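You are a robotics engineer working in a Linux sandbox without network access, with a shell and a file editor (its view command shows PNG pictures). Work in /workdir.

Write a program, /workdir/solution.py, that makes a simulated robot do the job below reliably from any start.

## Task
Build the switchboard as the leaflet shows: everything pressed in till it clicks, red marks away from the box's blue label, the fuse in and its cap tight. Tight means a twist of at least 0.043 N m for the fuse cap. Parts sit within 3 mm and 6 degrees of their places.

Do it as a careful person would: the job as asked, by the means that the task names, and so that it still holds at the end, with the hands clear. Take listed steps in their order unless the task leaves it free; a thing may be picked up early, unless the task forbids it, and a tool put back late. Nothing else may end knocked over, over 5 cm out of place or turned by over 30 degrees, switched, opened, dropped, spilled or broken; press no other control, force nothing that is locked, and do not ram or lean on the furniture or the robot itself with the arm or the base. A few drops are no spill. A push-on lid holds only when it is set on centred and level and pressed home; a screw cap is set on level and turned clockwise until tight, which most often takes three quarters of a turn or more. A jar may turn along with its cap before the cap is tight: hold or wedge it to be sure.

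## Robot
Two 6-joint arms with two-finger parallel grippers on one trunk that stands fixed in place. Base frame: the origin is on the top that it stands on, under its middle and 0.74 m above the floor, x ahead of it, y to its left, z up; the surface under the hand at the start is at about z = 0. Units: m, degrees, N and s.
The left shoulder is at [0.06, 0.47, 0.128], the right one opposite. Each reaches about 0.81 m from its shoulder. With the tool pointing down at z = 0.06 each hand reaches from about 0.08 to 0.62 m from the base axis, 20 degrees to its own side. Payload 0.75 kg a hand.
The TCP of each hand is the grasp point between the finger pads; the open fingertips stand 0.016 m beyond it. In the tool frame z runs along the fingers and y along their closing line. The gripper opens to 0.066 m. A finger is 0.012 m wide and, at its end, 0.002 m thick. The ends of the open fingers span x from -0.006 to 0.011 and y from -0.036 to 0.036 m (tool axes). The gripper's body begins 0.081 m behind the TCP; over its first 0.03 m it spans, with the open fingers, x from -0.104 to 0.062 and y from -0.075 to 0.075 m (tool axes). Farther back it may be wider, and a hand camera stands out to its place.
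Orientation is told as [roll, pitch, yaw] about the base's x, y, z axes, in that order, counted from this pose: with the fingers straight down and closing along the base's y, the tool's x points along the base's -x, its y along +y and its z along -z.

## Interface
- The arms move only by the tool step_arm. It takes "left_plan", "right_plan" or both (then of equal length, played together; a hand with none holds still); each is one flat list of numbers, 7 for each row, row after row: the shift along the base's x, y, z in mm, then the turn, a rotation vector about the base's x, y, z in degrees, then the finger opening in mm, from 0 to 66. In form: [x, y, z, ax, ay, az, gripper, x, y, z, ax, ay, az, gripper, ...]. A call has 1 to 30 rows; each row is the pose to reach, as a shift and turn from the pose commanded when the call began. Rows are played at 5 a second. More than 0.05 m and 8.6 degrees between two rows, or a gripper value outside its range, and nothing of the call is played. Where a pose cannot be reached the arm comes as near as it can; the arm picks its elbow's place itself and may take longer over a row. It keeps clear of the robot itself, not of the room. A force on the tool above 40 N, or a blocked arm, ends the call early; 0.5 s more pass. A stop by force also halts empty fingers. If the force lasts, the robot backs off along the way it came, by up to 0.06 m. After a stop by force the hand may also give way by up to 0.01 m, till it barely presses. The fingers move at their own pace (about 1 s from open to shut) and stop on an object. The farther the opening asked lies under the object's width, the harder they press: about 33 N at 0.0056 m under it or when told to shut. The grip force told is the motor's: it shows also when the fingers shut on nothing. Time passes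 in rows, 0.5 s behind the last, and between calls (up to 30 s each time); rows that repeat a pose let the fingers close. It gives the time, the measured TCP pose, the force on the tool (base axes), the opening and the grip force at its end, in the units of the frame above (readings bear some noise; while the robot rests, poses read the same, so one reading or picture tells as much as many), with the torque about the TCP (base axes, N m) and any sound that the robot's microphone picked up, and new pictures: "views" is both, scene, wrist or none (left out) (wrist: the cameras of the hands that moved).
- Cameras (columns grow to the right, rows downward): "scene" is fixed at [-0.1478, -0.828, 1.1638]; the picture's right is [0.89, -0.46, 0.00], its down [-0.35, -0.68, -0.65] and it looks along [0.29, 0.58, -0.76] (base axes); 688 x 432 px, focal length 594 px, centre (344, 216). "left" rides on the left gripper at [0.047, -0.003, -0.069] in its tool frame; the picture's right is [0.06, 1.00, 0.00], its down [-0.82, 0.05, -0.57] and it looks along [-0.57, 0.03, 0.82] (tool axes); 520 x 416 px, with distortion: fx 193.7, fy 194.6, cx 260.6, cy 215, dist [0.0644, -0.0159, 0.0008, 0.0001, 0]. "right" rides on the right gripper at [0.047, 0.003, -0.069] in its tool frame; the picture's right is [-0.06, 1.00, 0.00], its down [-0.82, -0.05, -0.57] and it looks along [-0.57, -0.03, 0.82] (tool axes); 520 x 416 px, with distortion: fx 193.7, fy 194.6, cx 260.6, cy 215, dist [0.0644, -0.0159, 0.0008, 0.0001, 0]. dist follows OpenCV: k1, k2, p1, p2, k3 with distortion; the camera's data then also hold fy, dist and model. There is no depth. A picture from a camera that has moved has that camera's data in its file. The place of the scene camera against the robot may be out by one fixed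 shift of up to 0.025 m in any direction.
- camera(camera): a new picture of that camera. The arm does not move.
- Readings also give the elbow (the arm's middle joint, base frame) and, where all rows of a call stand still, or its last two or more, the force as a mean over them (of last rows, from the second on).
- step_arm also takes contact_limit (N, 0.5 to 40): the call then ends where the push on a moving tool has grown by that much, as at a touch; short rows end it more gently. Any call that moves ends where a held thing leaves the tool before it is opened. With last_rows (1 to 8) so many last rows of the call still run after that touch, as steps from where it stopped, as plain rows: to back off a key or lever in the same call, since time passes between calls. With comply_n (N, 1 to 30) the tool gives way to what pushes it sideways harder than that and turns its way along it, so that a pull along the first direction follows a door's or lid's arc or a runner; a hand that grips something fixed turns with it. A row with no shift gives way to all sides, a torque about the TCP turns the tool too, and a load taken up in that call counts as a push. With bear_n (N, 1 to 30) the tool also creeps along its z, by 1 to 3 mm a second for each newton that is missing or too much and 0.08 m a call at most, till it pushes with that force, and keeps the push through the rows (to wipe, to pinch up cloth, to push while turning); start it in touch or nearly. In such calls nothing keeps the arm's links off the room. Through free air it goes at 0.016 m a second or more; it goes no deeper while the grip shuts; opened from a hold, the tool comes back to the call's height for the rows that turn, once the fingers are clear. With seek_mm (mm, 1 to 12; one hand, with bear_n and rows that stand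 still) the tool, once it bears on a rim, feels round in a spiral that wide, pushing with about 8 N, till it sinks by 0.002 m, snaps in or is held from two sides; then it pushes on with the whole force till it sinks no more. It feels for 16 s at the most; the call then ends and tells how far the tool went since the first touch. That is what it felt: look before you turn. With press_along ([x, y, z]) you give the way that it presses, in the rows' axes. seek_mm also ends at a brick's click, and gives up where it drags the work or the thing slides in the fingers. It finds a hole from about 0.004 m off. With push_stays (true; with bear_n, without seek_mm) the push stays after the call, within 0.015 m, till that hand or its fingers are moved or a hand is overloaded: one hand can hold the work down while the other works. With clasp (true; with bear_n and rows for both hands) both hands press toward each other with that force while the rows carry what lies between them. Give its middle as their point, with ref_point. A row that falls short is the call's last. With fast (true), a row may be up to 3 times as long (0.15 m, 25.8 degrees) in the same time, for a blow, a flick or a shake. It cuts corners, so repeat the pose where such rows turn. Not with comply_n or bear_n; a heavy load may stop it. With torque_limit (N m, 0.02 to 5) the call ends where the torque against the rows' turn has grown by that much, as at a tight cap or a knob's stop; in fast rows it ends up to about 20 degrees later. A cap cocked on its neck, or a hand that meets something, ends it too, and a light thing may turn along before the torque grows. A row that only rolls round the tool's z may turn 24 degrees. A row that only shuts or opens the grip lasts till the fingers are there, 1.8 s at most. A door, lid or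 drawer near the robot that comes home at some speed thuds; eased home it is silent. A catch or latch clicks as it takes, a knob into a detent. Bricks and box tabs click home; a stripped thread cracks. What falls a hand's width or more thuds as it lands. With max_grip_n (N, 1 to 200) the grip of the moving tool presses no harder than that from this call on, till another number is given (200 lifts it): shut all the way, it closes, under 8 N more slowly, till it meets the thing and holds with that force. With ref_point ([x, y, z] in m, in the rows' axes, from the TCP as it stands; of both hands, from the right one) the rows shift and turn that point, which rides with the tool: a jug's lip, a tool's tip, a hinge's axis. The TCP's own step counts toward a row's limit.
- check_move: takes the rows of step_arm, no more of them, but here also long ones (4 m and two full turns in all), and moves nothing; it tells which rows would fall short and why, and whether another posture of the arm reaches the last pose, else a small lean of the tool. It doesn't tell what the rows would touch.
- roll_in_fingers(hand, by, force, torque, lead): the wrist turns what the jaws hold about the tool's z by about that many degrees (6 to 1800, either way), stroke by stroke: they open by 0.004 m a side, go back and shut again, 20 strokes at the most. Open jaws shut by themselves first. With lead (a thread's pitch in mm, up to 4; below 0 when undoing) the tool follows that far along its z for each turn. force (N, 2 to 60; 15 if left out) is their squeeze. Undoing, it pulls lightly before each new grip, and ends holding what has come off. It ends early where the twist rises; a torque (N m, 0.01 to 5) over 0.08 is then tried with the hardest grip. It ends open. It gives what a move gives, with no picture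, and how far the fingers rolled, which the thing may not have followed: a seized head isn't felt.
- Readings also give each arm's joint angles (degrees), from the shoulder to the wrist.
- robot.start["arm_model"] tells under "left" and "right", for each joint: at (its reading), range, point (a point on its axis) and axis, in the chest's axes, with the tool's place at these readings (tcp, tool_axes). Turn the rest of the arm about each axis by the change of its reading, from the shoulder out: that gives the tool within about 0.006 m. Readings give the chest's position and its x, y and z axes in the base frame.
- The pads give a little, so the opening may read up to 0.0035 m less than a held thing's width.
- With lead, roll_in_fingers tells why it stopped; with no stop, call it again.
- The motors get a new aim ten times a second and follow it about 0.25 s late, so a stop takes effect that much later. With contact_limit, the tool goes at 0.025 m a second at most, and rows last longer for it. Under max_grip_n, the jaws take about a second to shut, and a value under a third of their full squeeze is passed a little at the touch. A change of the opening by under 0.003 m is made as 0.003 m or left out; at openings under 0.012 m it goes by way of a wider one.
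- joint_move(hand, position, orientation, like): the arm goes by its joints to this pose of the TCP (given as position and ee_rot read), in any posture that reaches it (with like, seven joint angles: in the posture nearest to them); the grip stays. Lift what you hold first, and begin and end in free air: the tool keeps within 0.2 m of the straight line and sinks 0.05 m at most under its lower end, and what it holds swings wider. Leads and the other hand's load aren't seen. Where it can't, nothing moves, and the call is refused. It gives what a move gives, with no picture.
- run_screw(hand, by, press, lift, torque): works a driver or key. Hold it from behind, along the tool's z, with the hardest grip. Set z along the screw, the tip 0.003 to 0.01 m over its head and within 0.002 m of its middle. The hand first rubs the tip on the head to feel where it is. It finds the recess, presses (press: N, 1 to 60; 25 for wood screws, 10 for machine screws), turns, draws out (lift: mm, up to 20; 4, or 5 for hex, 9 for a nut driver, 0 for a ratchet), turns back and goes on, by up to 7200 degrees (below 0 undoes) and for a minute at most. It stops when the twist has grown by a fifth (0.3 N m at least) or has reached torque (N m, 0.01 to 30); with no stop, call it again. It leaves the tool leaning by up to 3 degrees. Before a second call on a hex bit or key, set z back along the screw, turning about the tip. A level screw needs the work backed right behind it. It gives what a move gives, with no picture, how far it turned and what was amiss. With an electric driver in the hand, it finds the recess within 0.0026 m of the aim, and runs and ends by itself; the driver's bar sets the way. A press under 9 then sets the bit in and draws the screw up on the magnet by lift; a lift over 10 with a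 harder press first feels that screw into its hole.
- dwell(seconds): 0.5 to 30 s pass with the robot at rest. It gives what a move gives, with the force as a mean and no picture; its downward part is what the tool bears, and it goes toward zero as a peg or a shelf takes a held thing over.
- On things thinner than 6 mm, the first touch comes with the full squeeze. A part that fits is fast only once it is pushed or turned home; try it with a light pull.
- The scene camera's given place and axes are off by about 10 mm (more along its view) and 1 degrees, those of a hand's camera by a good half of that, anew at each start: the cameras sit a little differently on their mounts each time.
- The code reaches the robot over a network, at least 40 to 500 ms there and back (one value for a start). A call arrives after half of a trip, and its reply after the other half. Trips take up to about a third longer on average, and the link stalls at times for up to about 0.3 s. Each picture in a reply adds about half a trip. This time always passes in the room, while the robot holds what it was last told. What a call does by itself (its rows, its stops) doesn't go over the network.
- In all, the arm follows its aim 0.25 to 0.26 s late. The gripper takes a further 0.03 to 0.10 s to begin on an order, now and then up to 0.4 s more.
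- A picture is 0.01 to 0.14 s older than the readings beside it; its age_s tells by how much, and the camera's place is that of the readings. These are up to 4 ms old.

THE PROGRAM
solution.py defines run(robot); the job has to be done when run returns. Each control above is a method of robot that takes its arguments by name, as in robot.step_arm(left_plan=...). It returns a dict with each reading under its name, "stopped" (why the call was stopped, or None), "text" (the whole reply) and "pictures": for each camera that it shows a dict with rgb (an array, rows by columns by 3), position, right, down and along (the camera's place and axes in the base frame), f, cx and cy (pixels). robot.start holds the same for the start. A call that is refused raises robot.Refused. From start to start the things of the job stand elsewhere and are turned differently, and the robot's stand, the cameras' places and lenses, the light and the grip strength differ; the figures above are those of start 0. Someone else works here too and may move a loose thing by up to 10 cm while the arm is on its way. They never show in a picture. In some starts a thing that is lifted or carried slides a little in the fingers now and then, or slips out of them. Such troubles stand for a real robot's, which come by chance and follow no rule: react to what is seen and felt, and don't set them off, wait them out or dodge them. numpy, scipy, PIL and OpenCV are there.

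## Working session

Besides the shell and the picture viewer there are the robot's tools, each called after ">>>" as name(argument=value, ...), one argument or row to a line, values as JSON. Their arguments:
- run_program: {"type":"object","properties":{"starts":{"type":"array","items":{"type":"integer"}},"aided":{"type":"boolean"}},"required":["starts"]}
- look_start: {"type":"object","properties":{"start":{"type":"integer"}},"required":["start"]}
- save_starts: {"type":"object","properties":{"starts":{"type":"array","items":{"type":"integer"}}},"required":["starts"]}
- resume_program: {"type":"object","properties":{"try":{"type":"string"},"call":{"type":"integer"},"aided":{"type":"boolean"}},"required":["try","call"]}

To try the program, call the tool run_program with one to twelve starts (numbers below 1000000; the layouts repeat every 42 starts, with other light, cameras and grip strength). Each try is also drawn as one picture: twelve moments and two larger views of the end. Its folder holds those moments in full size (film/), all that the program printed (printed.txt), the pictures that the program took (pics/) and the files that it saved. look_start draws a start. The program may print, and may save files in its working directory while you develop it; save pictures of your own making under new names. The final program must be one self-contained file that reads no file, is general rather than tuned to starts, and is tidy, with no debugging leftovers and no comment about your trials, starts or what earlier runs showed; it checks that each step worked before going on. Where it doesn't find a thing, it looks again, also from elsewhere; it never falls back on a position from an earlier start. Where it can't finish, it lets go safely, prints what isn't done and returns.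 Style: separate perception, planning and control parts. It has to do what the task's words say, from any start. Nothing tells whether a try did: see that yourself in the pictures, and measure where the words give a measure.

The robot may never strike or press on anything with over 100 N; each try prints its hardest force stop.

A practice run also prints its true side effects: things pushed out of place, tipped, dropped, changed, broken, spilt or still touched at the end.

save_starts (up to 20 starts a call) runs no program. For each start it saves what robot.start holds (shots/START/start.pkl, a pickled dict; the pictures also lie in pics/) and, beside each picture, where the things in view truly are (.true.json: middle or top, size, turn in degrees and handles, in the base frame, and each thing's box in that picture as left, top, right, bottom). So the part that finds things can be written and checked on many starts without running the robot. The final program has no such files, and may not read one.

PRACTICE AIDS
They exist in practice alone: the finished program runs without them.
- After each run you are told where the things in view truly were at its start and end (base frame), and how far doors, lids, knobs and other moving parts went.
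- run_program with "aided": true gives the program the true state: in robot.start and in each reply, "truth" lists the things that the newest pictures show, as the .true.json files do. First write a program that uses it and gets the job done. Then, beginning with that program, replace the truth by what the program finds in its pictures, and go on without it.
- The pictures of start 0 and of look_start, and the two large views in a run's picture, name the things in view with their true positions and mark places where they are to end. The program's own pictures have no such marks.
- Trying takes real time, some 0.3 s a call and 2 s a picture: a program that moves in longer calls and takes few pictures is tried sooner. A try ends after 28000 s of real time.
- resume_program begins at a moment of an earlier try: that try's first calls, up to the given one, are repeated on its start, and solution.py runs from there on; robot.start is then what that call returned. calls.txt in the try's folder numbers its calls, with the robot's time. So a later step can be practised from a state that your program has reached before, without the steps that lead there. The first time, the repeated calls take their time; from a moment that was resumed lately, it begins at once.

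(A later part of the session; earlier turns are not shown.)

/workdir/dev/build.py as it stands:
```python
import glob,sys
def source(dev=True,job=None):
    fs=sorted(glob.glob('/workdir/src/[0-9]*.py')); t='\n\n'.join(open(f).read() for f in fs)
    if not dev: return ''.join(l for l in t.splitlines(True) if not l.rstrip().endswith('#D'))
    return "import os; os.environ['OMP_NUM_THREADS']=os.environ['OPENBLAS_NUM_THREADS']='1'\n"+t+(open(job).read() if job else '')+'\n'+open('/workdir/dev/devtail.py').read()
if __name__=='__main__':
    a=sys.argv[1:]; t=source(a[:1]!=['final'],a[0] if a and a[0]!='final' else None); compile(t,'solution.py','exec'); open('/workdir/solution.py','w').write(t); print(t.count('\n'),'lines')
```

```bash
cd /workdir && cat src/35_world.py
```

```text
# ======================================================================================================
# Perception: the map of the things, and the arms' errors
# ======================================================================================================

def spread(shifts, turns):
    """A covariance from standard deviations in mm and degrees."""
    return np.diag(np.r_[np.broadcast_to(shifts, 3), np.broadcast_to(turns, 3) * DEG] ** 2.0)


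def turned(covariance, rotation):
    """A covariance in its parent's axes, told in those of a frame that is turned so."""
    both_parts = np.kron(np.eye(2), rotation[:3, :3].T)
    return both_parts @ covariance @ both_parts.T


# An arm's errors: its joints' zeros, the flex of joints 2 to 5, the pose of its base and that of its hand.
ARM_DOUBT = np.r_[np.array([1.2, 1.2, 1, 2.2, 2.2, 3, 0.12, 0.12, 0.4, 0.4]) * DEG,
                  5, 5, 4, np.full(3, 0.9 * DEG), 0.8, 0.5, 0.8, np.full(3, 0.3 * DEG)]
ARM_DRIFT = np.r_[np.array([0.01, 0.01, 0.01, 0.02, 0.02, 0.02]) * DEG, np.zeros(4), 0.05, 0.05, 0.05, np.zeros(9)]
HAND_OFFSET = np.array([0.9, 0, 0.6, 0, -0.2 * DEG, 0])
PICTURE_NOISE = spread(0.15, 0.07)
SLIDE, TUMBLE = spread((4, 0.7, 4), (2, 10, 2)), spread((3, 3, 5), (10, 10, 6))
SURE, MOST_VOTES = 60, 150


def ways_round(turns, height=None):
    """The ways in which a part fits its own outline: turned about its axis and, given its height, end for end."""
    ways = planar(0, 0, np.arange(turns) * 2 * np.pi / turns)
    return ways if height is None else np.concatenate([ways, ways @ rigid(turn(np.pi * Y), height * Z)])


# Kinds that share an outline, and the ways round in which they fit it.
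LOOKALIKES = {kind: (kinds, ways) for kinds, ways in (
    (NARROW, ways_round(2)), (WIDE, ways_round(4)), (['knob'], ways_round(18, 16.1)), (['fuse cap'], ways_round(1, 17.8)),
    (['box'], ways_round(2)), (['frame'], ways_round(1)), (['fuse'], ways_round(1)), (['block'], ways_round(1))) for kind in kinds}
# What a patch of colour may be: its classes, its height, its least and greatest area, and the kinds.
CLUES = [((WHITE,), 22, 110, 4200, ('fuse holder', 'regulator')), ((WARM,), 10, 500, 3800, ('frame', 'block')),
         ((DARK, SLATE, RED), 12, 170, 1300, ('knob', 'fuse cap')), ((WHITE,), 4, 50, 330, ('fuse',))]


class Thing:
    """A part. Its pose is told from its parent: the table (None), another thing, or a hand."""

    def __init__(self, kind, cells, fallen):
        self.kind, self.cells = kind, cells
        self.pose, self.parent, self.seen_in, self.best_fit, self.fallen = np.eye(4), None, None, 0.0, fallen
        self.kinds, self.ways = LOOKALIKES[kind]
        self.way = 0
        self.forget_votes()

    @property
    def shape(self):
        return SHAPES[self.kind]

    @property
    def kind_margin(self):
        best = np.sort(self.votes.max(1))
        return best[-1] - best[-2] if len(best) > 1 else np.inf

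    @property
    def turn_margin(self):
        votes = self.votes[self.kinds.index(self.kind)]
        unlike = (self.ways[:, 2, 2] < 0) | (self.ways[:, 1, 1] < 0.2) & (self.shape.turns == 1)
        return votes[self.way] - votes[unlike].max(initial=-np.inf)

    @property
    def certainty(self):
        return min(self.kind_margin, self.turn_margin)

    def forget_votes(self):
        self.votes = np.zeros((len(self.kinds), 1)) - 1000 * (self.ways[:, 2, 2] < 0) * (not self.fallen)

    def ballot(self, view, seen, others):
        """How far each kind and way round falls behind the best in one picture, where the thing is seen so."""
        support = variant_support(view, [(SHAPES[kind], seen @ way) for kind in self.kinds for way in self.ways], others)
        support -= support.max()
        return MOST_VOTES * np.tanh(support / MOST_VOTES).reshape(self.votes.shape)


class World:
    """One Kalman filter over the arms' errors and the things' poses, fed by the hand cameras."""

    def __init__(self):
        count = len(ARM_DOUBT)
        self.errors = {hand: np.r_[np.zeros(count - 6), HAND_OFFSET] for hand in HANDS}
        self.arm_cells = {hand: np.arange(count) + count * k for k, hand in enumerate(HANDS)}
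        self.covariance = np.diag(np.tile(ARM_DOUBT, 2) ** 2)
        self.mounts, self.things, self.box = dict(CAMERA_MOUNT), [], None
        self.last_loss, self.riddles, self.fuse_in_block = None, [], True

    def hand_pose(self, hand, joints, errors=None):
        """Where the hand truly is at these joint readings."""
        errors = self.errors[hand] if errors is None else errors
        flex = np.zeros(errors.shape[:-1] + (6,))
        flex[..., 1:5] = errors[..., 6:10]
        pose = chain(hand, joints + errors[..., :6] + flex * gravity_load(hand, joints))[0]
        return self._base(hand, errors) @ pose @ twist(errors[..., 16:])

    def joints_for(self, hand, poses):
        """The joint readings at which the hand is truly at these poses."""
        errors = self.errors[hand]
        joints = solve_joints(hand, inverse(self._base(hand, errors)) @ poses @ inverse(twist(errors[16:]))) - errors[:6]
        return joints - np.r_[0, errors[6:10], 0] * gravity_load(hand, joints)

    @staticmethod
    def _base(hand, errors):
        return shift(SHOULDER[hand]) @ twist(errors[..., 10:16]) @ shift(-SHOULDER[hand])

    def camera(self, view):
        return self.hand_pose(view.hand, view.joints) @ self.mounts[view.hand]

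    def pose_of(self, thing):
        """The pose on the table of a thing that isn't held."""
        return thing.pose if thing.parent is None else self.pose_of(thing.parent) @ thing.pose

    def standing(self):
        return [thing for thing in self.things if thing.parent not in HANDS]

    def add(self, kind, pose, covariance=None, parent=None, fallen=False):
        taken = {thing.cells[0] for thing in self.things}
        first = next(cell for cell in itertools.count(2 * len(ARM_DOUBT), 6) if cell not in taken)
        self.covariance = np.pad(self.covariance, (0, max(0, first + 6 - len(self.covariance))))
        thing = Thing(kind, np.arange(first, first + 6), fallen)
        self.things.append(thing)
        self.put(thing, pose, covariance, parent, fallen)
        return thing

    def put(self, thing, pose, covariance=None, parent=None, fallen=False):
        """Starts a thing's pose anew. The covariance is in the parent's axes; by default it lies on the table."""
        if covariance is None:
            covariance = spread((25, 25, 0.25), (0.4, 0.4, 25))
        thing.pose, thing.parent, thing.fallen = pose, parent, fallen
        self.covariance[thing.cells] = self.covariance[:, thing.cells] = 0
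        self.loosen(thing, covariance)

    def loosen(self, thing, covariance):
        free = np.r_[np.ones(5), 1 if thing.shape.turns < 12 else 0.01]
        self.covariance[np.ix_(thing.cells, thing.cells)] += turned(covariance, thing.pose) * np.outer(free, free)

    def remove(self, thing):
        self.things = [other for other in self.things if thing not in (other, other.parent)]

    def lose(self, thing, place):
        self.remove(thing)
        self.last_loss = place * (1, 1, 0)

    def forget_certainty(self):
        """Keeps the estimates but not the trust in them, so that the first pictures can be weighed again."""
        self.covariance[:] = 0
        for cells in self.arm_cells.values():
            self.covariance[cells, cells] = ARM_DOUBT ** 2
        self.put(self.box, self.box.pose, spread((25, 25, 0.05), (0.03, 0.03, 10)))

    def in_camera(self, view, thing):
        if thing.parent == view.hand:
            return inverse(self.mounts[view.hand]) @ thing.pose
        return inverse(self.camera(view)) @ self.pose_of(thing)

    def scene(self, view, without=()):
        """The things and the robot's footings as (shape, pose in the camera's frame) pairs."""
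        back = inverse(self.camera(view))
        return [(thing.shape, self.in_camera(view, thing) if thing.parent == view.hand else back @ self.pose_of(thing))
                for thing in self.things if thing not in without and thing.parent in (view.hand, None, *self.things)
                ] + [(shape, back @ pose) for shape, pose in FOOTINGS]

    def _sensitivity(self, view, thing, seen):
        """How a thing's pose in the camera's frame goes with the filter's state, and the noise beside that."""
        slope = np.zeros((6, len(self.covariance)))
        slope[:, thing.cells] = np.eye(6)
        distance = norm(apply(seen, thing.shape.middle))
        blur, sight = distance / view.focal[0], unit(apply(seen, thing.shape.middle)) @ seen[:3, :3]
        noise = spread(0.05 + 0.15 * blur, (0.04 + 0.25 * blur) / thing.shape.radius / DEG)
        noise[:3, :3] += np.outer(sight, sight) * (0.25 * blur * distance / thing.shape.radius) ** 2
        if thing.parent not in HANDS:
            if thing.parent is not None:
                slope[:, thing.parent.cells] = adjoint(inverse(thing.pose))
            errors = self.errors[view.hand]
            nudged = self.hand_pose(view.hand, view.joints, errors + 1e-5 * np.eye(len(errors)))
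            moves = untwist(inverse(self.hand_pose(view.hand, view.joints)) @ nudged).T / 1e-5
            lever = adjoint(inverse(self.mounts[view.hand] @ seen))
            slope[:, self.arm_cells[view.hand]] = -lever @ moves
            noise += lever @ PICTURE_NOISE @ lever.T
        return slope, noise

    def doubt(self, view, thing):
        """The covariance of a thing's pose in the camera's frame."""
        slope, noise = self._sensitivity(view, thing, self.in_camera(view, thing))
        return slope @ self.covariance @ slope.T + 2 * noise

    def _correct(self, view, thing, fit):
        expected = self.in_camera(view, thing)
        slope, noise = self._sensitivity(view, thing, expected)
        shared = self.covariance @ slope.T
        gain = np.linalg.inv(np.eye(6) + fit.information @ (slope @ shared + noise))
        change = shared @ gain @ (fit.information @ untwist(inverse(expected) @ fit.pose) + fit.pull)
        self.covariance -= shared @ gain @ fit.information @ shared.T
        self.covariance = (self.covariance + self.covariance.T) / 2
        for hand, cells in self.arm_cells.items():
            self.errors[hand] = self.errors[hand] + change[cells]
        for other in self.things:
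            other.pose = other.pose @ twist(change[other.cells])
        thing.seen_in, thing.best_fit = view, max(thing.best_fit, fit.score)

    def _vote(self, view, thing, fit, others):
        """Weighs the kinds and ways round that a thing may have. Where it takes over another, it tells the turn."""
        if thing.certainty > 3 * MOST_VOTES:
            return None
        thing.votes += thing.ballot(view, fit.pose, others)
        if thing.votes.max() < thing.votes[thing.kinds.index(thing.kind), thing.way] + 0.5:
            return None
        kind, thing.way = np.unravel_index(thing.votes.argmax(), thing.votes.shape)
        spin = thing.ways[thing.way]
        thing.kind, thing.pose, thing.ways = thing.kinds[kind], thing.pose @ spin, inverse(spin) @ thing.ways
        change = adjoint(inverse(spin))
        self.covariance[thing.cells] = change @ self.covariance[thing.cells]
        self.covariance[:, thing.cells] = self.covariance[:, thing.cells] @ change.T
        return spin

    def measure(self, view, thing, guess=None, search=None):
        """Fits a thing where it is expected, or at a guess. Where that holds, the filter learns from it."""
        others, up = self.scene(view, [thing]), self.camera(view)[2, :3]
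        if guess is None:
            guess = self.in_camera(view, thing)
        fit = EdgeFit(view, thing.shape, guess, self.doubt(view, thing) if search is None else search, others, up)
        if fit.score > 0.3:
            spin = self._vote(view, thing, fit, others) if thing.parent is None else None
            if spin is not None:
                nearby = turned(spread(1, (1, 1, 8 if thing.kind == 'knob' else 1)), np.eye(3))
                fit = EdgeFit(view, thing.shape, fit.pose @ spin, nearby, others, up)
        likeness = Likeness(view, thing.shape, fit.pose, others)
        found = (fit.score > 0.45 and likeness.inside > 0.12 and fit.score + likeness.inside / 2 > 0.8
                 and fit.length > (12 if thing.kind == 'fuse' else 25))
        note('   measure', thing.kind, found, 'score', fit.score, 'len', int(fit.length), 'in', likeness.inside, 'shown', likeness.shown, 'd', untwist(inverse(self.in_camera(view, thing)) @ fit.pose) / [1, 1, 1, DEG, DEG, DEG]) if VERBOSE or not found else 0  #D
        if found:
            self._correct(view, thing, fit)
        return found

    def face_is_right(self, part):
        """Whether the last picture of a part in the box bears out its kind and the side of its mark."""
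        view = part.seen_in
        votes = part.ballot(view, self.in_camera(view, part), self.scene(view, [part]))
        note('  face', part.kind, votes.round().tolist(), part.way)  #D
        return votes[part.kinds.index(part.kind), part.way] > -SURE

    def measure_contents(self, view):
        """Measures the parts in the box that are in view. Tells whether most are where they should be."""
        parts = [part for part in self.things if part.parent is self.box
                 and Likeness(view, part.shape, self.in_camera(view, part), self.scene(view, [part])).shown > 0.2]
        return sum(self.measure(view, part) for part in parts) > max(len(parts) / 2, 1)

    def track(self, view, thing):
        """Measures a held part, which may have slid, or a fallen one, which may lie tilted.

        It is taken to do so only where that fits the picture clearly better.
        """
        self.loosen(thing, spread(0.1, 0.1))
        guess, others, up = self.in_camera(view, thing), self.scene(view, [thing]), self.camera(view)[2, :3]
        play, known = TUMBLE if thing.fallen else SLIDE, self.doubt(view, thing)
        still, *moved = (EdgeFit(view, thing.shape, guess, known + scale * turned(play, thing.pose), others, up)
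                         for scale in (0, 0.1, 1))
        best = max(moved, key=lambda fit: fit.score)
        if best.score < 0.72 or best.score < still.score + 0.08 + 0.4 * (1 - best.score):
            return self.measure(view, thing)
        note('   SLID', thing.kind, thing.fallen, still.score, best.score, mm(inverse(guess) @ best.pose))  #D
        self.loosen(thing, play)
        return self.measure(view, thing, best.pose, turned(play, thing.pose) / 25)

    def prepare(self, view):
        view.hide_fingers(self.mounts[view.hand])
        cells = self.arm_cells[view.hand]
        self.covariance[cells, cells] += ARM_DRIFT ** 2

    def sweep(self, view, reach=420, lost=None):
        """Checks all loose things in a picture, drops those that are gone and adds those that are new.

        Parts like a lost kind may rest in any way.
        """
        doubted = []
        for thing in sorted(self.things, key=lambda thing: -thing.shape.radius):
            if thing.parent is not None or thing not in self.things:
                continue
            seen = self.in_camera(view, thing)
            if norm(seen[:3, 3]) > reach + 2 * thing.shape.radius or apply(seen, thing.shape.corners)[:, 2].max() < 50:
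                continue
            likeness = Likeness(view, thing.shape, seen, self.scene(view, [thing]))
            if likeness.shown < {'box': 0.06, 'frame': 0.25}.get(thing.kind, 0.7):
                continue
            if (self.track if thing.fallen else self.measure)(view, thing) or thing is self.box:
                continue
            if likeness.bare > 0.75:
                note('  gone', thing.kind, thing.pose[:3, 3])  #D
                self.lose(thing, thing.pose[:3, 3])
            else:
                doubted.append(thing)
        self.discover(view, doubted, reach, lost)

    def unexplained(self, view, without=()):
        """The pixels' classes, with -1 where a known thing or a finger shows."""
        mask = np.zeros(view.labels.shape, np.uint8)
        for shape, pose in self.scene(view, without)[:-len(FOOTINGS)]:
            for corners in shape.solids:
                corners = apply(pose, corners)
                if corners[:, 2].min() > 10:
                    cv2.fillConvexPoly(mask, cv2.convexHull(np.rint(view.project(corners)).astype(np.int32)), 1)
        return np.where((cv2.dilate(mask, np.ones((5, 5), np.uint8)) > 0) | view.hidden, -1, view.labels)

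    def patches(self, view, labels, classes, height, reach):
        """The patches of these classes on the table: each one's middle, area, share of table round it, and
        whether it is cut off by a finger or the picture's edge."""
        camera, out_of_sight = self.camera(view), np.pad(view.hidden[2:-2, 2:-2], 2, constant_values=True)
        mask = cv2.morphologyEx(np.isin(labels, classes).astype(np.uint8), cv2.MORPH_OPEN, np.ones((2, 2), np.uint8))
        numbers = ndimage.label(mask)[0]
        for number, area in enumerate(ndimage.find_objects(numbers), 1):
            area = tuple(slice(max(part.start - 6, 0), part.stop + 6) for part in area)
            patch = numbers[area] == number
            if patch.sum() < 25:
                continue
            rays = view.rays(np.argwhere(patch)[:, ::-1] + (area[1].start, area[0].start)) @ camera[:3, :3].T
            depth = (camera[2, 3] - height) / np.maximum(-rays[:, 2], 0.05)
            middle = np.average(camera[:3, 3] + rays * depth[:, None], axis=0, weights=depth ** 3)
            ring = labels[area][ndimage.binary_dilation(patch, iterations=5) & ~patch]
            cut = out_of_sight[area][ndimage.binary_dilation(patch, iterations=2)].sum() > 8
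            distance = norm(middle - camera[:3, 3])
            if distance < min(reach, 2.2 * (camera[2, 3] - height)) and -90 < middle[0] < 740:
                yield middle, (depth ** 3).sum() / (camera[2, 3] - height) / view.focal.prod(), np.mean(ring <= TABLE), cut

    def discover(self, view, doubted, reach, lost):
        labels, fallen = self.unexplained(view, doubted), LOOKALIKES[lost][0] if lost else ()
        for classes, height, least, most, kinds in CLUES[:None if lost == 'fuse' else -1]:
            for seed, area, free, cut in list(self.patches(view, labels, classes, height, reach)):
                room = min(norm(seed[:2] - base) - radius for base, radius in FEET)
                if not least < area < most or free < 0.25 or room < 0:
                    continue
                self.riddles += [seed] if room > 15 else []
                if cut and 'frame' not in kinds:
                    continue
                camera = self.camera(view)
                options = [match_template(view, labels, camera, SHAPES[kind], rest, seed, 8 + SHAPES[kind].radius / 2)
                           + (kind,) for kind in kinds for rest in likely_rests(kind, kind in fallen)]
                options.sort(key=lambda option: -option[0])
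                for worth, pose, kind in options[:2]:
                    if worth > max(0.5 * least, 0.75 * options[0][0]) and self._adopt(view, kind, pose, doubted, kind in fallen):
                        labels = self.unexplained(view, doubted)
                        break

    def _adopt(self, view, kind, pose, doubted, fallen):
        """Takes a guessed thing into the map if its edges and colours bear it out."""
        camera, shape, others = self.camera(view), SHAPES[kind], self.scene(view, doubted)
        search = turned(spread((2.5, 2.5, 1.5), (0.7, 0.7, 170 / shape.radius)), pose)
        fit = EdgeFit(view, shape, inverse(camera) @ pose, search, others, camera[2, :3])
        likeness = Likeness(view, shape, fit.pose, others)
        middle = apply(camera @ fit.pose, shape.middle)
        clashes = [thing for thing in self.standing() if thing.kind != 'frame' != kind
                   and thing.shape.distance(apply(inverse(self.pose_of(thing)), middle)) < 0.4 * min(shape.high - shape.low)
                   or thing.kind == 'frame' == kind and norm(self.pose_of(thing)[:3, 3] - middle) < 40]
        good = (fit.score > 0.5 and likeness.inside > 0.55 and fit.score + likeness.inside > 1.3
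                and likeness.around > 0.6 and likeness.shown > (0.55 if kind == 'frame' else 0.85))
        note('  adopt?', kind, good, middle.round(), 'score', fit.score, 'in', likeness.inside, 'around', likeness.around, 'shown', likeness.shown, len(clashes)) if VERBOSE or good else 0  #D
        if not good or any(thing not in doubted for thing in clashes):
            return False
        for thing in clashes:
            self.remove(thing)
        thing = self.add(kind, pose, fallen=fallen)
        if not self.measure(view, thing, fit.pose, search / 4):
            self.remove(thing)
            return False
        if kind == 'block' and self.fuse_in_block:
            self.add('fuse', FUSE_IN_BLOCK, spread(0.5, 1.5), thing)
        return True

    def gaps_about(self, place, cell=2.0):
        """A function that tells how far points near a place are from the table and the things; below zero inside them."""
        corner, size = place * (1, 1, 0) - (170, 170, 5), np.array([171, 171, 56])
        points = lattice(*map(np.arange, size)) * cell + corner
        solid = points[:, 2] < 0
        for shape, pose in [(thing.shape, self.pose_of(thing)) for thing in self.standing()] + FOOTINGS:
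            if norm(pose[:2, 3] - place[:2]) < 200 + shape.radius:
                local = apply(inverse(pose), points)
                near = np.flatnonzero(((local > shape.low) & (local < shape.high)).all(1))
                solid[near] |= shape.gap(local[near]) < 0
        solid = solid.reshape(size)
        gaps = cell * np.where(solid, 0.5 - ndimage.distance_transform_edt(solid), ndimage.distance_transform_edt(~solid) - 0.5)
        return lambda some: gaps[tuple(np.moveaxis(np.clip(np.rint((some - corner) / cell).astype(int), 0, size - 1), -1, 0))]

    def guess_fallen(self, views, kind, place, room):
        """The best pose for a part that lies anyhow near a place, on or against other things, or None.

        room tells how far points are from what is unknown.
        """
        fallen_case(self, views, (kind, place))  #D
        shape, gaps, random = SHAPES[kind], self.gaps_about(place), np.random.default_rng(0)
        places = random.uniform((-130, -130, 0), (130, 130, 95), (400000, 3)) + place * (1, 1, 0)
        places = places[(gaps(places) > 0) & (gaps(places) < min(1.5 * shape.radius, 40)) & (room(places) > 15)]
        if len(views) < 3 or len(places) < 1000:
            return None
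        backdrops = [Backdrop(view, self.camera(view), self.scene(view)) for view in views]
        poses, worths = fit_to_backdrops(backdrops, shape, places, gaps, random)
        if kind in ('knob', 'fuse cap'):
            level = np.concatenate([shape.rests[:1], planar(0, 0, np.arange(0, 180, 22.5) * DEG) @ shape.rests[1]])
            level = rigid(level[:, :3, :3], apply(poses[worths.argmax()], shape.middle)) @ shift(-shape.middle)
            poses, worths = np.concatenate([poses, level]), np.r_[worths, np.full(len(level), worths.max())]
        search = spread(1, 50 / shape.radius)
        edges = np.mean([[EdgeFit(view, shape, inverse(self.camera(view)) @ pose, search, self.scene(view), self.camera(view)[2, :3]).score
                          for pose in poses] for view in views[-5:]], 0)
        best = np.argmax(edges + np.minimum(worths, 1) / 3)
        note('  FALLEN?', kind, len(views), worths[best], edges[best], 'middle', apply(poses[best], shape.middle), 'tilt', np.arccos(poses[best, 2, 2]) / DEG)  #D
        return poses[best] if worths[best] > 0.05 and edges[best] > 0.35 else None

    def add_fallen(self, kind, pose, views):
        """Takes a fallen part into the map if most of these pictures bear it out."""
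        if SHAPES[kind].turns == 12:
            pose = pose @ planar(0, 0, heading(-pose[2, :3]))
        thing = self.add(kind, pose, spread(1.5, 100 / SHAPES[kind].radius), fallen=True)
        if sum(self.track(view, thing) for view in views) <= len(views) / 2 or thing.best_fit < 0.75:
            self.remove(thing)

    def open_riddles(self):
        """The places where patches were seen that no known thing explains, those seen most often first."""
        seeds, places = np.reshape(self.riddles, (-1, 3)), []
        for thing in self.standing():
            seeds = seeds[thing.shape.distance(apply(inverse(self.pose_of(thing)), seeds)) > 12]
        while len(seeds):
            near = norm(seeds[:, None] - seeds) < 20
            group = near[near.sum(1).argmax()]
            places.append(seeds[group].mean(0))
            seeds = seeds[norm(seeds - places[-1]) > 45]
        return places

    def refind_box(self, view):
        """Looks for the box, with all that is in it, round where it was."""
        parts = [thing for thing in self.things if self.box in (thing, thing.parent)]
        camera, before = self.camera(view), self.box.pose
        shape = Shape([(paint, apply(inverse(before) @ self.pose_of(part), corners)) for part in parts
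                       for paint, corners in zip(part.shape.paints, part.shape.solids)], [], spacing=3.0)
        labels = np.where(view.hidden, -1, view.labels)
        pose = match_template(view, labels, camera, shape, np.eye(4), before[:3, 3], 110)[1]
        pose = pose @ planar(0, 0, np.pi * (pose[:3, 0] @ before[:3, 0] < 0))
        fit = EdgeFit(view, shape, inverse(camera) @ pose, spread((5, 5, 3), (1, 1, 3)), [], camera[2, :3])
        note('  refind', fit.score, mm(inverse(before) @ pose))  #D
        if fit.score < 0.55:
            return False
        self.put(self.box, pose, spread((15, 15, 0.05), (0.03, 0.03, 8)))
        for thing in self.things:
            if thing.parent is None and thing is not self.box and self.box.shape.distance(apply(inverse(pose), thing.pose[:3, 3])) < 5:
                self.remove(thing)
        return self.measure(view, self.box, fit.pose, spread(1, 0.5))

    def find_box(self, view):
        """The best fit of the box to the greatest patch of its plate's colour, as (worth, pose), or None."""
        labels = np.where(view.hidden, -1, view.labels)
        patches = [patch for patch in self.patches(view, labels, (SLATE,), PLATE_TOP, 600)
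                   if 4000 < patch[1] < 35000 and 60 < patch[0][0] < 600]
        if patches:
            seed = max(patches, key=lambda patch: patch[1])[0]
            return match_template(view, labels, self.camera(view), SHAPES['box'], np.eye(4), seed, 50)

    def fix_box(self, view, pose):
        """Fits the box from a rough pose in this picture. Neighbouring fits are tried, as its slots repeat."""
        camera, shape = self.camera(view), SHAPES['box']
        others = self.scene(view, [thing for thing in self.things if self.box in (thing, thing.parent)])
        search = spread((5, 5, 8), (3, 3, 3))
        fits = [EdgeFit(view, shape, inverse(camera) @ pose @ planar(x, 0, yaw), search, others, camera[2, :3])
                for x, yaw in ((0, 0), (-12, 0), (12, 0), (0, np.pi))[:3 if self.box else 4]]
        best = max(fits, key=lambda fit: fit.score)
        note('  fix_box', [round(float(f.score), 2) for f in fits])  #D
        if best.score < 0.55:
            return False
        if self.box is None:
            flat = camera @ best.pose
            self.box = self.add('box', planar(*flat[:2, 3], heading(flat[:, 0])), spread((40, 40, 0.05), (0.03, 0.03, 15)))
        return self.measure(view, self.box, best.pose, spread(1, 0.5))


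FEET = [(np.zeros(2), 55)] + [(SHOULDER[hand][:2], 100) for hand in HANDS]


def likely_rests(kind, fallen):
    """The ways of resting that look different: those in which parts are laid out, or all."""
    rests = SHAPES[kind].rests
    if kind == 'fuse':
        return rests[1:]
    if len(rests) == 6:
        return [rests[k] for k in ((0, 1, 3, 5) if fallen else (0, 1) if kind in NARROW else (0,))]
    return rests[:2 if fallen else 1]


def learn_world(world, views):
    """Finds the box, learns the arms' errors from it, and then maps the other things."""
    for view in views:
        world.prepare(view)
    guesses = [(*guess, view) for view in views for guess in [world.find_box(view)] if guess]
    guesses.sort(key=lambda guess: -guess[0])
    good = []
    for worth, pose, view in guesses:
        if world.box is not None:
            if sum(other.hand == view.hand for other in good) > 1:
                pose = world.box.pose
            else:
                pose = world.find_box(view)[1]
                pose = pose @ planar(0, 0, np.pi * (pose[:3, 0] @ world.box.pose[:3, 0] < 0))
                if norm(pose[:3, 3] - world.box.pose[:3, 3]) > 110 or pose[:3, 0] @ world.box.pose[:3, 0] < 0.9:
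                    continue
        if worth > 6000 and world.fix_box(view, pose):
            good.append(view)
    if {view.hand for view in good} != set(HANDS):
        return False
    seen = [world.in_camera(view, world.box) for view in good]
    world.forget_certainty()
    for view, guess in zip(good, seen):
        world.measure(view, world.box, guess, spread(2, 1))
    return True
```

```bash
cd /workdir && cat src/50_control.py src/20_parts.py
```

```text
# ======================================================================================================
# Control
# ======================================================================================================

FRICTION_BAND = np.array([0.13, 0.62, 0.39, 0.13, 0.18, 0.17]) * DEG
SAG = np.array([0, 0.115, 0.105, 0.6, 0.45, 0]) * DEG
STIFFNESS = np.array([100, 360, 400, 60, 125, 15]) * 1000.0  # N mm per radian


class Arm:
    """Moves one arm by its joint readings, and makes up for the friction and sag of its joints."""

    def __init__(self, robot, hand):
        self.robot, self.hand, self.reply = robot, hand, robot.start
        self.jaws, self.band = OPEN, FRICTION_BAND.copy()
        self.command, self.moves = self.aim(self.joints, 0), 0
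        self.casts, self.clicks = [], 0

    def reading(self, name):
        return np.array(self.reply[f'{self.hand}_{name}'], float)

    @property
    def pose(self):
        rotation = Rotation.from_euler('xyz', self.reading('ee_rot'), degrees=True).as_matrix()
        return rigid(rotation @ DOWN, 1000 * self.reading('position'))

    @property
    def joints(self):
        return solve_joints(self.hand, self.pose)

    @property
    def opening(self):
        return 1000 * float(self.reading('opening'))

    @property
    def force(self):
        return self.reading('wrist_force')

    @property
    def roll_torque(self):
        """The torque against a clockwise turn of the tool about its z, which only the last joint's friction blurs."""
        return -self.reading('torque') @ self.pose[:3, 2]

    def aim(self, joints, way):
        """The pose to command so that the joints, moving these ways, come to these angles."""
        load = gravity_load(self.hand, joints)
        band = self.band * np.maximum(1, load / 7.5)
        return chain(self.hand, joints - SAG * load + way * band)[0]

    def rows(self, poses):
        turns = rotvec(poses[:, :3, :3] @ self.command[:3, :3].T) / DEG
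        for last, this in zip(turns, turns[1:]):
            if norm(this - last) > norm(this - 360 * unit(this) - last):
                this -= 360 * unit(this)
        return np.c_[poses[:, :3, 3] - self.command[:3, 3], turns, np.full(len(poses), self.jaws)].ravel().tolist()

    def play(self, poses, **options):
        """Commands these poses one after the other, and tells whether all of them were played."""
        rows, last = [], self.command
        for pose in poses:
            gap = untwist(inverse(last) @ pose)
            count = int(max(norm(gap[:3]) / 45, norm(gap[3:]) / (8.2 * DEG))) + 1
            rows.extend(blend(last, pose, np.arange(1, count + 1) / count))
            last = pose
        rows = np.array(rows)
        while len(rows):
            near = norm(rotvec(rows[:30, :3, :3] @ self.command[:3, :3].T)) < 150 * DEG
            count = len(near) if near.all() else near.argmin()
            self.reply = self.robot.step_arm(**{f'{self.hand}_plan': self.rows(rows[:count])}, **options)
            self.clicks += any(word in self.reply['text'] for word in ('snap', 'click'))
            note('    heard', extra(self.reply)) if 'heard' in self.reply['text'] else 0  #D
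            if self.reply['stopped'] or 'out of reach' in self.reply['text']:
                note('stop', self.hand, extra(self.reply))  #D
                self.command, self.moves = self.aim(self.joints, 0), 0
                return False
            self.command, rows = rows[count - 1], rows[count:]
        return True

    def follow(self, path, **options):
        """Takes the joints along a path of angles, and leaves them at rest in the middle of their friction.

        What they fall short by teaches their friction, and where the robot's own command stands.
        """
        path, before = np.array(path), self.joints
        steps = np.diff(np.vstack([before, path]), axis=0)
        ways = np.sign(steps) * (np.abs(steps) > 0.03 * DEG / len(path))
        poses = list(self.aim(path, ways))
        if not self.play(poses + [poses[-1]] * 2 + [self.aim(path[-1], 0)], **options):
            return False
        self.moves += 1
        gain = max(1 / self.moves, 0.25)
        short = np.clip(path[-1] - self.joints, -6 * DEG * gain, 6 * DEG * gain) * np.abs(ways[-1])
        meant, reached = chain(self.hand, np.array([path[-1], path[-1] - short]))[0]
        self.command = self.command @ twist(gain * untwist(inverse(meant) @ reached))
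        self.band = np.clip(self.band + 0.07 * short * ways[-1] * (0.3, 1, 1, 0, 0, 0),
                            0.7 * FRICTION_BAND, 1.5 * FRICTION_BAND)
        return True

    def press(self, joints, way, force=np.zeros(3)):
        """Aims the joints at these angles and, through their springs, adds a force at the fingertips."""
        moves = apply(chain(self.hand, joints + 1e-6 * np.eye(6))[0], TIP) - apply(chain(self.hand, joints)[0], TIP)
        pose = self.aim(joints + moves @ force / 1e-6 / STIFFNESS, way)
        return self.play([blend(self.command, pose, 0.5), pose, pose, pose])

    def set_jaws(self, opening, **options):
        self.jaws = float(np.clip(opening, 0, OPEN))
        self.play([self.command] * 2, **options)

    def view(self):
        self.play([self.command], views='wrist')
        view = View(self.reply['pictures'][self.hand], self.hand, self.joints, self.opening, self.casts)
        self.casts = (self.casts + [view.cast])[:18]
        return view
# ======================================================================================================
# The parts, and where the leaflet puts them
# ======================================================================================================

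# Classes of pixels, and the paints of the parts: a class and a colour in a white-balanced picture.
TABLE, WHITE, DARK, SLATE, WARM, RED, GREEN = range(7)
PAINT = {'table': (TABLE, (85, 112, 106)), 'white': (WHITE, (165, 172, 176)), 'steel': (WHITE, (110, 125, 140)),
         'dark': (DARK, (46, 48, 56)), 'black': (DARK, (24, 24, 28)), 'slate': (SLATE, (95, 105, 122)),
         'tan': (WARM, (150, 135, 85)), 'wood': (WARM, (160, 125, 80)), 'yellow': (WARM, (165, 153, 54)),
         'red': (RED, (140, 40, 40)), 'green': (GREEN, (35, 120, 60))}

PITCH, ROW, PLATE_TOP = 22.5, 39.0, 40.0
BODY_HEIGHT, FACE_HEIGHT = 22.0, 31.0
NARROW = ('switch', 'fuse holder', 'pilot light', 'bell push')
WIDE = ('socket', 'regulator')


def cuboid(xs, ys, zs):
    return lattice(xs, ys, zs)


def rod(radius, zs, x=0, y=0, sides=16):
    angles = np.arange(sides) * 2 * np.pi / sides
    return np.array([(x + radius * np.cos(a), y + radius * np.sin(a), z) for z in zs for a in angles])


def both(half):
    return -half, half


class Shape:
    """A part as painted convex solids, with points along its edges and the ways in which it can rest.

    With by_hue it is sought by its outer edges alone, and by their change of hue rather than of brightness.
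    """

    def __init__(self, solids, rests, turns=1, spacing=2.0, by_hue=False):
        self.turns, self.by_hue, self.paints = turns, by_hue, [paint for paint, _ in solids]
        self.classes = np.array([PAINT[paint][0] for paint, _ in solids])
        self.colours = np.array([PAINT[paint][1] for paint, _ in solids], float)
        self.solids = [corners for _, corners in solids]
        self.corners = np.concatenate(self.solids)
        self.low, self.high = self.corners.min(0), self.corners.max(0)
        self.middle, self.radius = (self.low + self.high) / 2, norm(self.high - self.low) / 2
        self.rests = [self.resting(turn(np.array(rest) * DEG)) for rest in rests]
        planes, edges = [], []
        for corners in self.solids:
            hull = ConvexHull(corners)
            _, first, face = np.unique(hull.equations.round(4) + 0.0, axis=0, return_index=True, return_inverse=True)
            planes.append(hull.equations[first])
            for one, (triangle, neighbours) in enumerate(zip(hull.simplices, hull.neighbors)):
                for corner, other in enumerate(neighbours):
                    if other > one and face[one] != face[other]:
                        a, b = corners[np.delete(triangle, corner)]
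                        count = max(1, round(norm(b - a) / spacing))
                        edges += [(a + (b - a) * (k + 0.5) / count, (b - a) / count,
                                   hull.equations[one, :3], hull.equations[other, :3]) for k in range(count)]
        self.planes = np.concatenate(planes)
        self.owner = np.repeat(np.arange(len(planes)), [len(p) for p in planes])
        self.first_plane = np.searchsorted(self.owner, np.arange(len(planes)))
        edges = np.array(edges)
        if by_hue:
            edges = edges[(np.abs(edges[:, 0, :2]) > self.high[:2] - 0.1).any(1)]
        self.points, self.steps, self.sides = edges[:, 0], edges[:, 1], edges[:, 2:]

    def resting(self, rotation):
        """The pose in which the part, turned so, lies on the table with its middle over the origin."""
        middle = rotation @ self.middle
        return rigid(rotation, (-middle[0], -middle[1], -(self.corners @ rotation[2]).min()))

    def cast(self, origin, rays):
        """For each ray: how far along it the part is met, on which solid, and the normal there."""
        slope = (self.planes[:, :3] @ rays.T).astype(np.float32)
        slope[slope == 0] = 1e-9
        depth = -(self.planes[:, :3] @ origin + self.planes[:, 3]).astype(np.float32)[:, None] / slope
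        entries = np.where(slope < 0, depth, -np.inf)
        near = np.maximum.reduceat(entries, self.first_plane)
        far = np.minimum.reduceat(np.where(slope > 0, depth, np.inf), self.first_plane)
        near[(near > far) | (near < 0)] = np.inf
        solid = near.argmin(0)
        face = np.where(self.owner[:, None] == solid, entries, -np.inf).argmax(0)
        return near.min(0), solid, self.planes[face, :3]

    def surface(self, random, count=4000):
        """Points strewn over the part's surface, with their normals and classes."""
        samples = []
        for origin in self.middle + 10 * self.radius * unit(random.normal(size=(count // 10, 3))):
            rays = random.uniform(self.middle - self.radius, self.middle + self.radius, (40, 3)) - origin
            depth, solid, normals = self.cast(origin, rays)
            hit = np.isfinite(depth)
            samples.append(np.c_[origin + rays[hit] * depth[hit, None], normals[hit], self.classes[solid[hit]]])
        samples = random.permutation(np.concatenate(samples))
        return samples[:, :3], samples[:, 3:6], samples[:, 6].astype(int)

    def gap(self, points):
        """From the nearest solid's farthest plane: a close lower bound of the distance."""
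        return np.maximum.reduceat(points @ self.planes[:, :3].T + self.planes[:, 3], self.first_plane, axis=-1).min(-1)

    def distance(self, points):
        """From the part's bounding box; below zero inside it."""
        beyond = np.abs(points - self.middle) - (self.high - self.low) / 2
        return norm(np.maximum(beyond, 0)) + np.maximum.reduce(list(np.moveaxis(beyond, -1, 0))).clip(max=0)


def box_shape():
    wall, slot, divider = 3, 19.45, 1.57
    x, y, plate = 88 - wall, 78 - wall, (PLATE_TOP - 12, PLATE_TOP)
    solids = [('white', cuboid(both(88), (s * y, s * 78), (0, PLATE_TOP))) for s in both(1)]
    solids += [('white', cuboid((s * x, s * 88), both(y), (0, PLATE_TOP))) for s in both(1)]
    solids += [('slate', cuboid(both(x), ys, plate)) for ys in ((-y, -ROW - slot), both(ROW - slot), (ROW + slot, y))]
    for row, cuts in ((ROW, (-2, 0, 1)), (-ROW, (-2, -1, 0, 1))):
        bars = [(s * x, s * (3 * PITCH - divider)) for s in both(1)]
        bars += [(cut * PITCH - divider, cut * PITCH + divider) for cut in cuts]
        solids += [('slate', cuboid(xs, (row - slot, row + slot), plate)) for xs in bars]
    return Shape(solids + [('black', cuboid(both(x), both(y), (1, 15)))], [(0, 0, 0)], spacing=3.0)


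def module_shape(wide, face, turns=1):
    body, cap = (20.5, 22.2) if wide else (9.3, 11.0)
    foot = cuboid(both(body - 2), both(17.1), [0])
    solids = [('dark', np.concatenate([foot, cuboid(both(body), both(19.1), (3, BODY_HEIGHT))])),
              ('white', cuboid(both(cap), both(22.5), (BODY_HEIGHT, FACE_HEIGHT)))]
    rests = [(0, 0, 0), (0, 85, 0), (0, -85, 0), (80, 0, 0), (-80, 0, 0), (0, 180, 0)]
    return Shape(solids + face, rests, turns)


def rocker(half, ys, proud):
    """A piece of the switch's sloping rocker."""
    return np.array([(x, y, z) for x in both(half) for y in ys for z in (30, 33.5 - 0.067 * y + proud)])


def frame_shape():
    """The frame's opening widens toward the bottom."""
    bars = [[cuboid(both(74), (s * (22.9 + flare), s * 29.3), zs), cuboid((s * (67.7 + flare), s * 74), both(25), zs)]
            for s in both(1) for flare, zs in ((0, (7, 8)), (2.1, [0]))]
    bars = [np.concatenate(pair) for upper, lower in (bars[:2], bars[2:]) for pair in zip(upper, lower)]
    return Shape([('tan', bar) for bar in bars], [(0, 0, 0)], turns=2, spacing=2.5, by_hue=True)


PRINT = (30, FACE_HEIGHT + 0.1)
BELL = ((5.8, -6.4), (3, 3.5), (1.2, 5.4))
ROUND_RESTS = [(0, 0, 0), (0, 90, 0), (0, 180, 0)]
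SHAPES = {
    'box': box_shape(),
    'switch': module_shape(False, [('white', rocker(9.4, both(20.5), 0)), ('red', rocker(4, (15.6, 18.5), 0.1))]),
    'fuse holder': module_shape(False, [('dark', rod(5.9, (30, 35.2)))], turns=2),
    'pilot light': module_shape(False, [('green', cuboid(both(6.3), both(13.1), (30, 32)))], turns=2),
    'bell push': module_shape(False, [('yellow', cuboid(both(9), (-16.6, 13.4), (30, 33.3))),
                                      ('black', np.concatenate([cuboid(both(half), [y], (33, 33.4)) for half, y in BELL])),
                                      ('red', cuboid(both(3.8), (16.6, 19.5), PRINT))]),
    'socket': module_shape(True, [('red', cuboid(both(3.9), (18.1, 20.9), PRINT)),
                                  ('black', rod(4.1, PRINT, 0, 10.4, 10))]
                           + [('black', rod(2.7, PRINT, x, -11.6, 8)) for x in both(9.55)]),
    'regulator': module_shape(True, [('red', cuboid(both(3.9), (17.2, 20), PRINT)), ('steel', rod(3, (30, 40.5)))]),
    'frame': frame_shape(),
    'knob': Shape([('dark', rod(12.4, (0.1, 16))), ('red', cuboid(both(1.5), (1, 12), (15, 16.1))),
                   ('black', rod(3.3, (0, 1), sides=8))], ROUND_RESTS),
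    'fuse cap': Shape([('dark', rod(9.15, (0.1, 17.8))), ('black', rod(6.8, (0, 1), sides=12))], ROUND_RESTS, turns=12),
    'fuse': Shape([('steel', rod(3, (0, 5), sides=12)), ('white', rod(3, (5, 27), sides=12)),
                   ('steel', rod(3, (27, 32), sides=12))], ROUND_RESTS[:2], turns=12, spacing=0.8),
    'block': Shape([('wood', cuboid(both(22), both(22), (0, 15.5)))], [(0, 0, 0)], turns=4),
}
# The robot's own footings: each arm's plate and column, and the post between the arms.
ARM_FOOT = Shape([('dark', apply(planar(0, 0, np.pi / 8), rod(108, (0, 12), sides=8))), ('dark', rod(61, (0, 85), sides=12))], [], spacing=50)
POST = Shape([('white', rod(50, (0, 30), sides=12)), ('dark', rod(30, (0, 200), sides=8))], [], spacing=50)
FOOTINGS = [(ARM_FOOT, shift(SHOULDER[hand] * (1, 1, 0))) for hand in HANDS] + [(POST, np.eye(4))]
FUSE_IN_BLOCK = shift(5 * Z)

# The modules in the leaflet's order, each with its middle in the box's frame. The blue label is at -y.
SLOTS = [(kind, shift((x * PITCH, y, PLATE_TOP - BODY_HEIGHT))) for kind, x, y in (
    ('switch', -2.5, ROW), ('socket', -1, ROW), ('switch', 0.5, ROW), ('socket', 2, ROW),
    ('fuse holder', -2.5, -ROW), ('pilot light', -1.5, -ROW), ('switch', -0.5, -ROW),
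    ('bell push', 0.5, -ROW), ('regulator', 2, -ROW))]
FRAME_SEATS = [shift((0, y, PLATE_TOP)) for y in (ROW, -ROW)]
HOLDER, REGULATOR = 4, 8
# In their modules' frames: the seat of the knob and of the fuse cap, the fuse's seat, and the tops of neck and shaft.
FACE_SEAT, FUSE_SEAT, NECK_TOP, SHAFT_TOP = shift(FACE_HEIGHT * Z), shift(14 * Z), 35.2, 40.5
CAP_ON_NECK, CAP_PITCH = shift(33.5 * Z), 1.4
```

```bash
cd /workdir && cat dev/replay.py dev/t51.py dev/ld.py; for s in 216 219 221 232; do echo == $s; grep -n "take knob" runs/039_start$s/notes.txt | head -1; awk '/take knob/{f=1} f{print} /SEATED knob/{exit}' runs/039_start$s/notes.txt | grep -v "bear \|route\|check " | cut -c1-200 | tail -22; done
```

```text
"""replay(run, cp, until, fn): re-runs a try's own program on its logged replies."""
import os; os.environ['OMP_NUM_THREADS']=os.environ['OPENBLAS_NUM_THREADS']='1'
import pickle,cv2,sys
class Stop(BaseException): pass
def replay(run,cp,until,fn,source=None,first=0):
    G={'__name__':'rp'}; exec(source or open(f'/workdir/runs/{run}/solution.py').read(),G)
    G['note']=lambda *a: print(f"[{G['DEV'].n}]",*[f'{x:.2f}' if isinstance(x,float) else x for x in a]) if G.get('SAY') else 0
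    _v=G['Arm'].view
    def view(s): G['LAST']=_v(s); return G['LAST']
    G['Arm'].view=view
    L=pickle.load(open(f'/workdir/runs/{run}/log.pkl','rb'))
    def full(r):
        r=dict(r)
        if r.get('pictures'): r['pictures']={k:{**v,'rgb':cv2.imdecode(v['rgb'],1)} for k,v in r['pictures'].items()}
        return r
    class R:
        start=full(L[0][2]); Refused=RuntimeError
        def __getattr__(s,name):
            def call(**kw):
                if G['DEV'].n>=until: raise Stop
                G['DEV'].n+=1; return full(L[G['DEV'].n-first][2])
            return call
    job=G['restore'](f'/workdir/runs/{cp}.pkl' if '/' in cp else f'/workdir/runs/{run}/cp_{cp}.pkl',R()) if cp else G['Job'](R())
    try: fn(job,G)
    except Stop: pass
    return job,G
def draw(G,w,v,scale=3,things=None):
    np=G['np']; img=cv2.resize((255*np.clip(v.image[:,:,::-1]/220,0,1)**.6).astype(np.uint8),None,fx=scale,fy=scale,interpolation=cv2.INTER_CUBIC)
    for t in things or w.things:
        if t.parent in G['HANDS'] and t.parent!=v.hand: continue
        M=w.in_camera(v,t); i,_=G['visible_edges'](v,t.shape,M,w.scene(v,[t]),w.camera(v)[2,:3])
        for p in v.project(G['apply'](M,t.shape.points[i])): cv2.circle(img,tuple(int(x) for x in ((p+.5)*scale-.5)*8),8,(0,255,255) if t.parent is None else (255,0,255),-1,cv2.LINE_AA,3)
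    return img

def last_view(G,job):
    return G['LAST']
# rectified faces of the bell push from runs
from replay import *
import numpy as np,glob,re
ims=[];cols=[]
for run in sys.argv[1:]:
    notes=open(f'/workdir/runs/{run}/notes.txt').read()
    m=re.search(r'CHECKPOINT 6 call (\d+)',notes)
    if not m: continue
    def fn(job,G):
        _m=G['World'].measure
        def meas(s,view,thing,*a,**k):
            r=_m(s,view,thing,*a,**k)
            if r and thing.kind=='bell push':
                M=s.in_camera(view,thing); c=G['apply'](M,np.array([0,0,33.3]))
                if -M[:3,2]@c/np.linalg.norm(c)>0.55 and np.linalg.norm(c)<170:
                    P=G['lattice'](np.arange(22,-22.1,-.2),np.arange(-11,11.1,.2),[33.3])[:,[1,0,2]].reshape(221,111,3)
                    im=view.sample(view.project(G['apply'](M,P))); ims.append(im)
            return r
        G['World'].measure=meas
        if '_state' in G: G['_state']['done'].update(range(99))
        job.worker.troubles=G['Trouble'],
        job.persist(list(job.steps())[8][1])
    n=len(ims)
    try: replay(run,'7',int(m.group(1)),fn)
    except Exception as e: print(run,repr(e))
    ims[n:]=ims[n:][:1]+ims[n:][1:][-2:]
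for im in ims:
    w=np.median(im[205:215,20:90].reshape(-1,3),0); y=np.median(im[165:185,25:85].reshape(-1,3),0); b=np.median(im[110:130,48:62].reshape(-1,3),0)
    print(w.round(),y.round(),b.round(),(np.exp(np.log(y+15)-np.log(w+15).mean())*186-15).round())
cv2.imwrite('m1.png',cv2.resize((255*np.clip(np.hstack(ims[:16])[:,:,::-1]/220,0,1)**.7).astype(np.uint8),None,fx=1.15,fy=1.15))
"""load(cp): a checkpoint with the present sources."""
import os; os.environ['OMP_NUM_THREADS']=os.environ['OPENBLAS_NUM_THREADS']='1'
import build
exec(build.source())
def note(*a): print(*[f'{x:.2f}' if isinstance(x,(float,np.floating)) else x for x in a])
def load(cp): return restore(f'/workdir/runs/{cp}.pkl',None)
== 216
335:[784 p166]   take knob 16 True [ 0.06  0.09 -0.04  0.02 -0.    0.21]
[784 p166]   take knob 16 True [ 0.06  0.09 -0.04  0.02 -0.    0.21]
[786 p167]   take knob 0 True [ 0.14  0.04 -0.1   0.05 -0.08  0.43]
[790 p167]   grip [0.78 0.67 0.84] opening 23.90 24.80
[792 p168]   held [ 0.89  0.1  -0.05  0.13  1.04 -3.01]
[792 p168]   plan knob 0.38 [('r', 1, 6, 0.4)] 1 1
[797 p170]   align [-1.48  1.35 -2.88  0.17 -0.01 -0.23] [ 0.19  0.16  0.28 -0.13 -0.29 -0.12] True
[807 p170]   insert [0. 0. 0.] [ 0.01 -0.24  0.94 -0.05 -0.2  -0.09]
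[808 p171]   inserted [ 0.07  0.2   0.8  -0.15 -0.27  0.02]
[810 p171]     heard heard: snap
[814 p172]   SEATED knob knob True [-0.22  0.05 -0.54 -0.1  -0.14  0.09]
== 219
379:[877 p191]   take knob 16 True [ 0.18  0.06 -0.04  0.16 -0.14  4.19]
[877 p191]   take knob 16 True [ 0.18  0.06 -0.04  0.16 -0.14  4.19]
[879 p192]   take knob 0 True [-0.03  0.36 -0.09  0.2  -0.21  5.56]
[882 p192]   grip [-1.02 -0.86  0.19] opening 23.90 24.80
[884 p193]    measure block False score 0.32 len 181 in 0.88 shown 0.71 d [-0.05 -0.09 -0.29  0.04  0.06 -0.01]
[884 p193]   held [-1.42  0.19  0.79  0.04  1.32 -4.19]
[884 p193]   plan knob 0.10 [('r', 1, 1, 0.1)] 1 1
[888 p195]   align [-0.98 -1.37 -0.29 -0.04 -0.01 -0.  ] [ 0.05  0.05 -0.1  -0.07 -0.18 -0.1 ] True
[896 p195]   insert [0. 0. 0.] [-0.14 -0.23  1.4  -0.04 -0.02  0.04]
[897 p196]   inserted [-0.04 -0.26  1.21 -0.14 -0.16 -0.14]
[899 p196]     heard heard: snap
[903 p197]   SEATED knob knob True [-0.19  0.07 -0.71 -0.03 -0.21  0.1 ]
== 221
340:[803 p173]   take knob 16 False [-0.   -0.01 -0.   -0.    0.    0.  ]
[803 p173]   take knob 16 False [-0.   -0.01 -0.   -0.    0.    0.  ]
[803 p173] TROUBLE the knob is not clearly seen
[804 p173]   plan knob 6.00 [('l', 0, 0, 0.0), ('l', 1, 0, 0.0)] 2 4
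[806 p174]   take knob 16 True [ 0.11  0.1  -0.05 -0.02  0.   -0.18]
[808 p175]   take knob 0 True [ 0.12  0.11 -0.06 -0.04 -0.03 -0.21]
[810 p175]   grip [-0.73 -0.69 -0.63] opening 23.80 24.80
[812 p176]   held [-0.71  0.04 -0.34 -0.02  0.77 -0.44]
[812 p176]   plan knob 0.00 [('l', 1, 0, 0.0)] 1 1
[814 p177]    SLID knob False 0.85 0.97 [ 0.06 -0.   -0.44 -1.3  -2.37 -2.92]
[816 p178]   align [-1.09  0.25 -0.35 -0.15 -0.63 -0.79] [-0.11 -0.03 -0.19 -0.14 -0.6  -0.9 ] True
[821 p178]   insert [0. 0. 0.] [ 0.   -0.15  1.   -0.12  0.08 -0.25]
[822 p179]   inserted [-0.11  0.12  1.01 -0.24 -0.28 -0.74]
[824 p179]     heard heard: snap
[828 p180]   SEATED knob knob True [-0.13  0.09 -0.71 -0.01 -0.32  0.21]
== 232
332:[740 p171]   take knob 16 False [ 0.01 -0.01  0.01  0.   -0.   -0.  ]
[740 p171]   take knob 16 False [ 0.01 -0.01  0.01  0.   -0.   -0.  ]
[740 p171] TROUBLE the knob is not clearly seen
[741 p171]   plan knob 7.05 [('l', 0, 6, 0.7), ('l', 1, 7, 0.3)] 2 4
[744 p172]   take knob 16 True [-0.03 -0.01  0.01 -0.01 -0.    0.  ]
[746 p173]   take knob 0 True [-0.04 -0.01  0.01 -0.04  0.03  0.01]
[748 p173]   grip [-0.92  0.    1.12] opening 23.80 24.80
[750 p174]   held [-0.47 -0.03  1.21 -0.03  0.56  0.08]
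[750 p174]   plan knob 0.39 [('l', 1, 8, 0.4)] 1 1
[754 p176]   align [-1.32 -0.4   2.03 -0.25  0.47  0.15] [ 0.15  0.07  0.5  -0.2   0.18  0.04] True
[760 p176]    borne 1.28 [-0.2 -0.2  9.4]
[764 p176]   insert [0. 0. 0.] [ 0.39  0.12  1.69  0.07 -0.23 -0.26]
[765 p177]   inserted [ 0.15  0.24  1.76  0.11 -0.15 -0.13]
[767 p177]     heard heard: snap
[771 p178]   SEATED knob knob True [ 0.04  0.1  -0.32 -0.06  0.08 -0.02]
```

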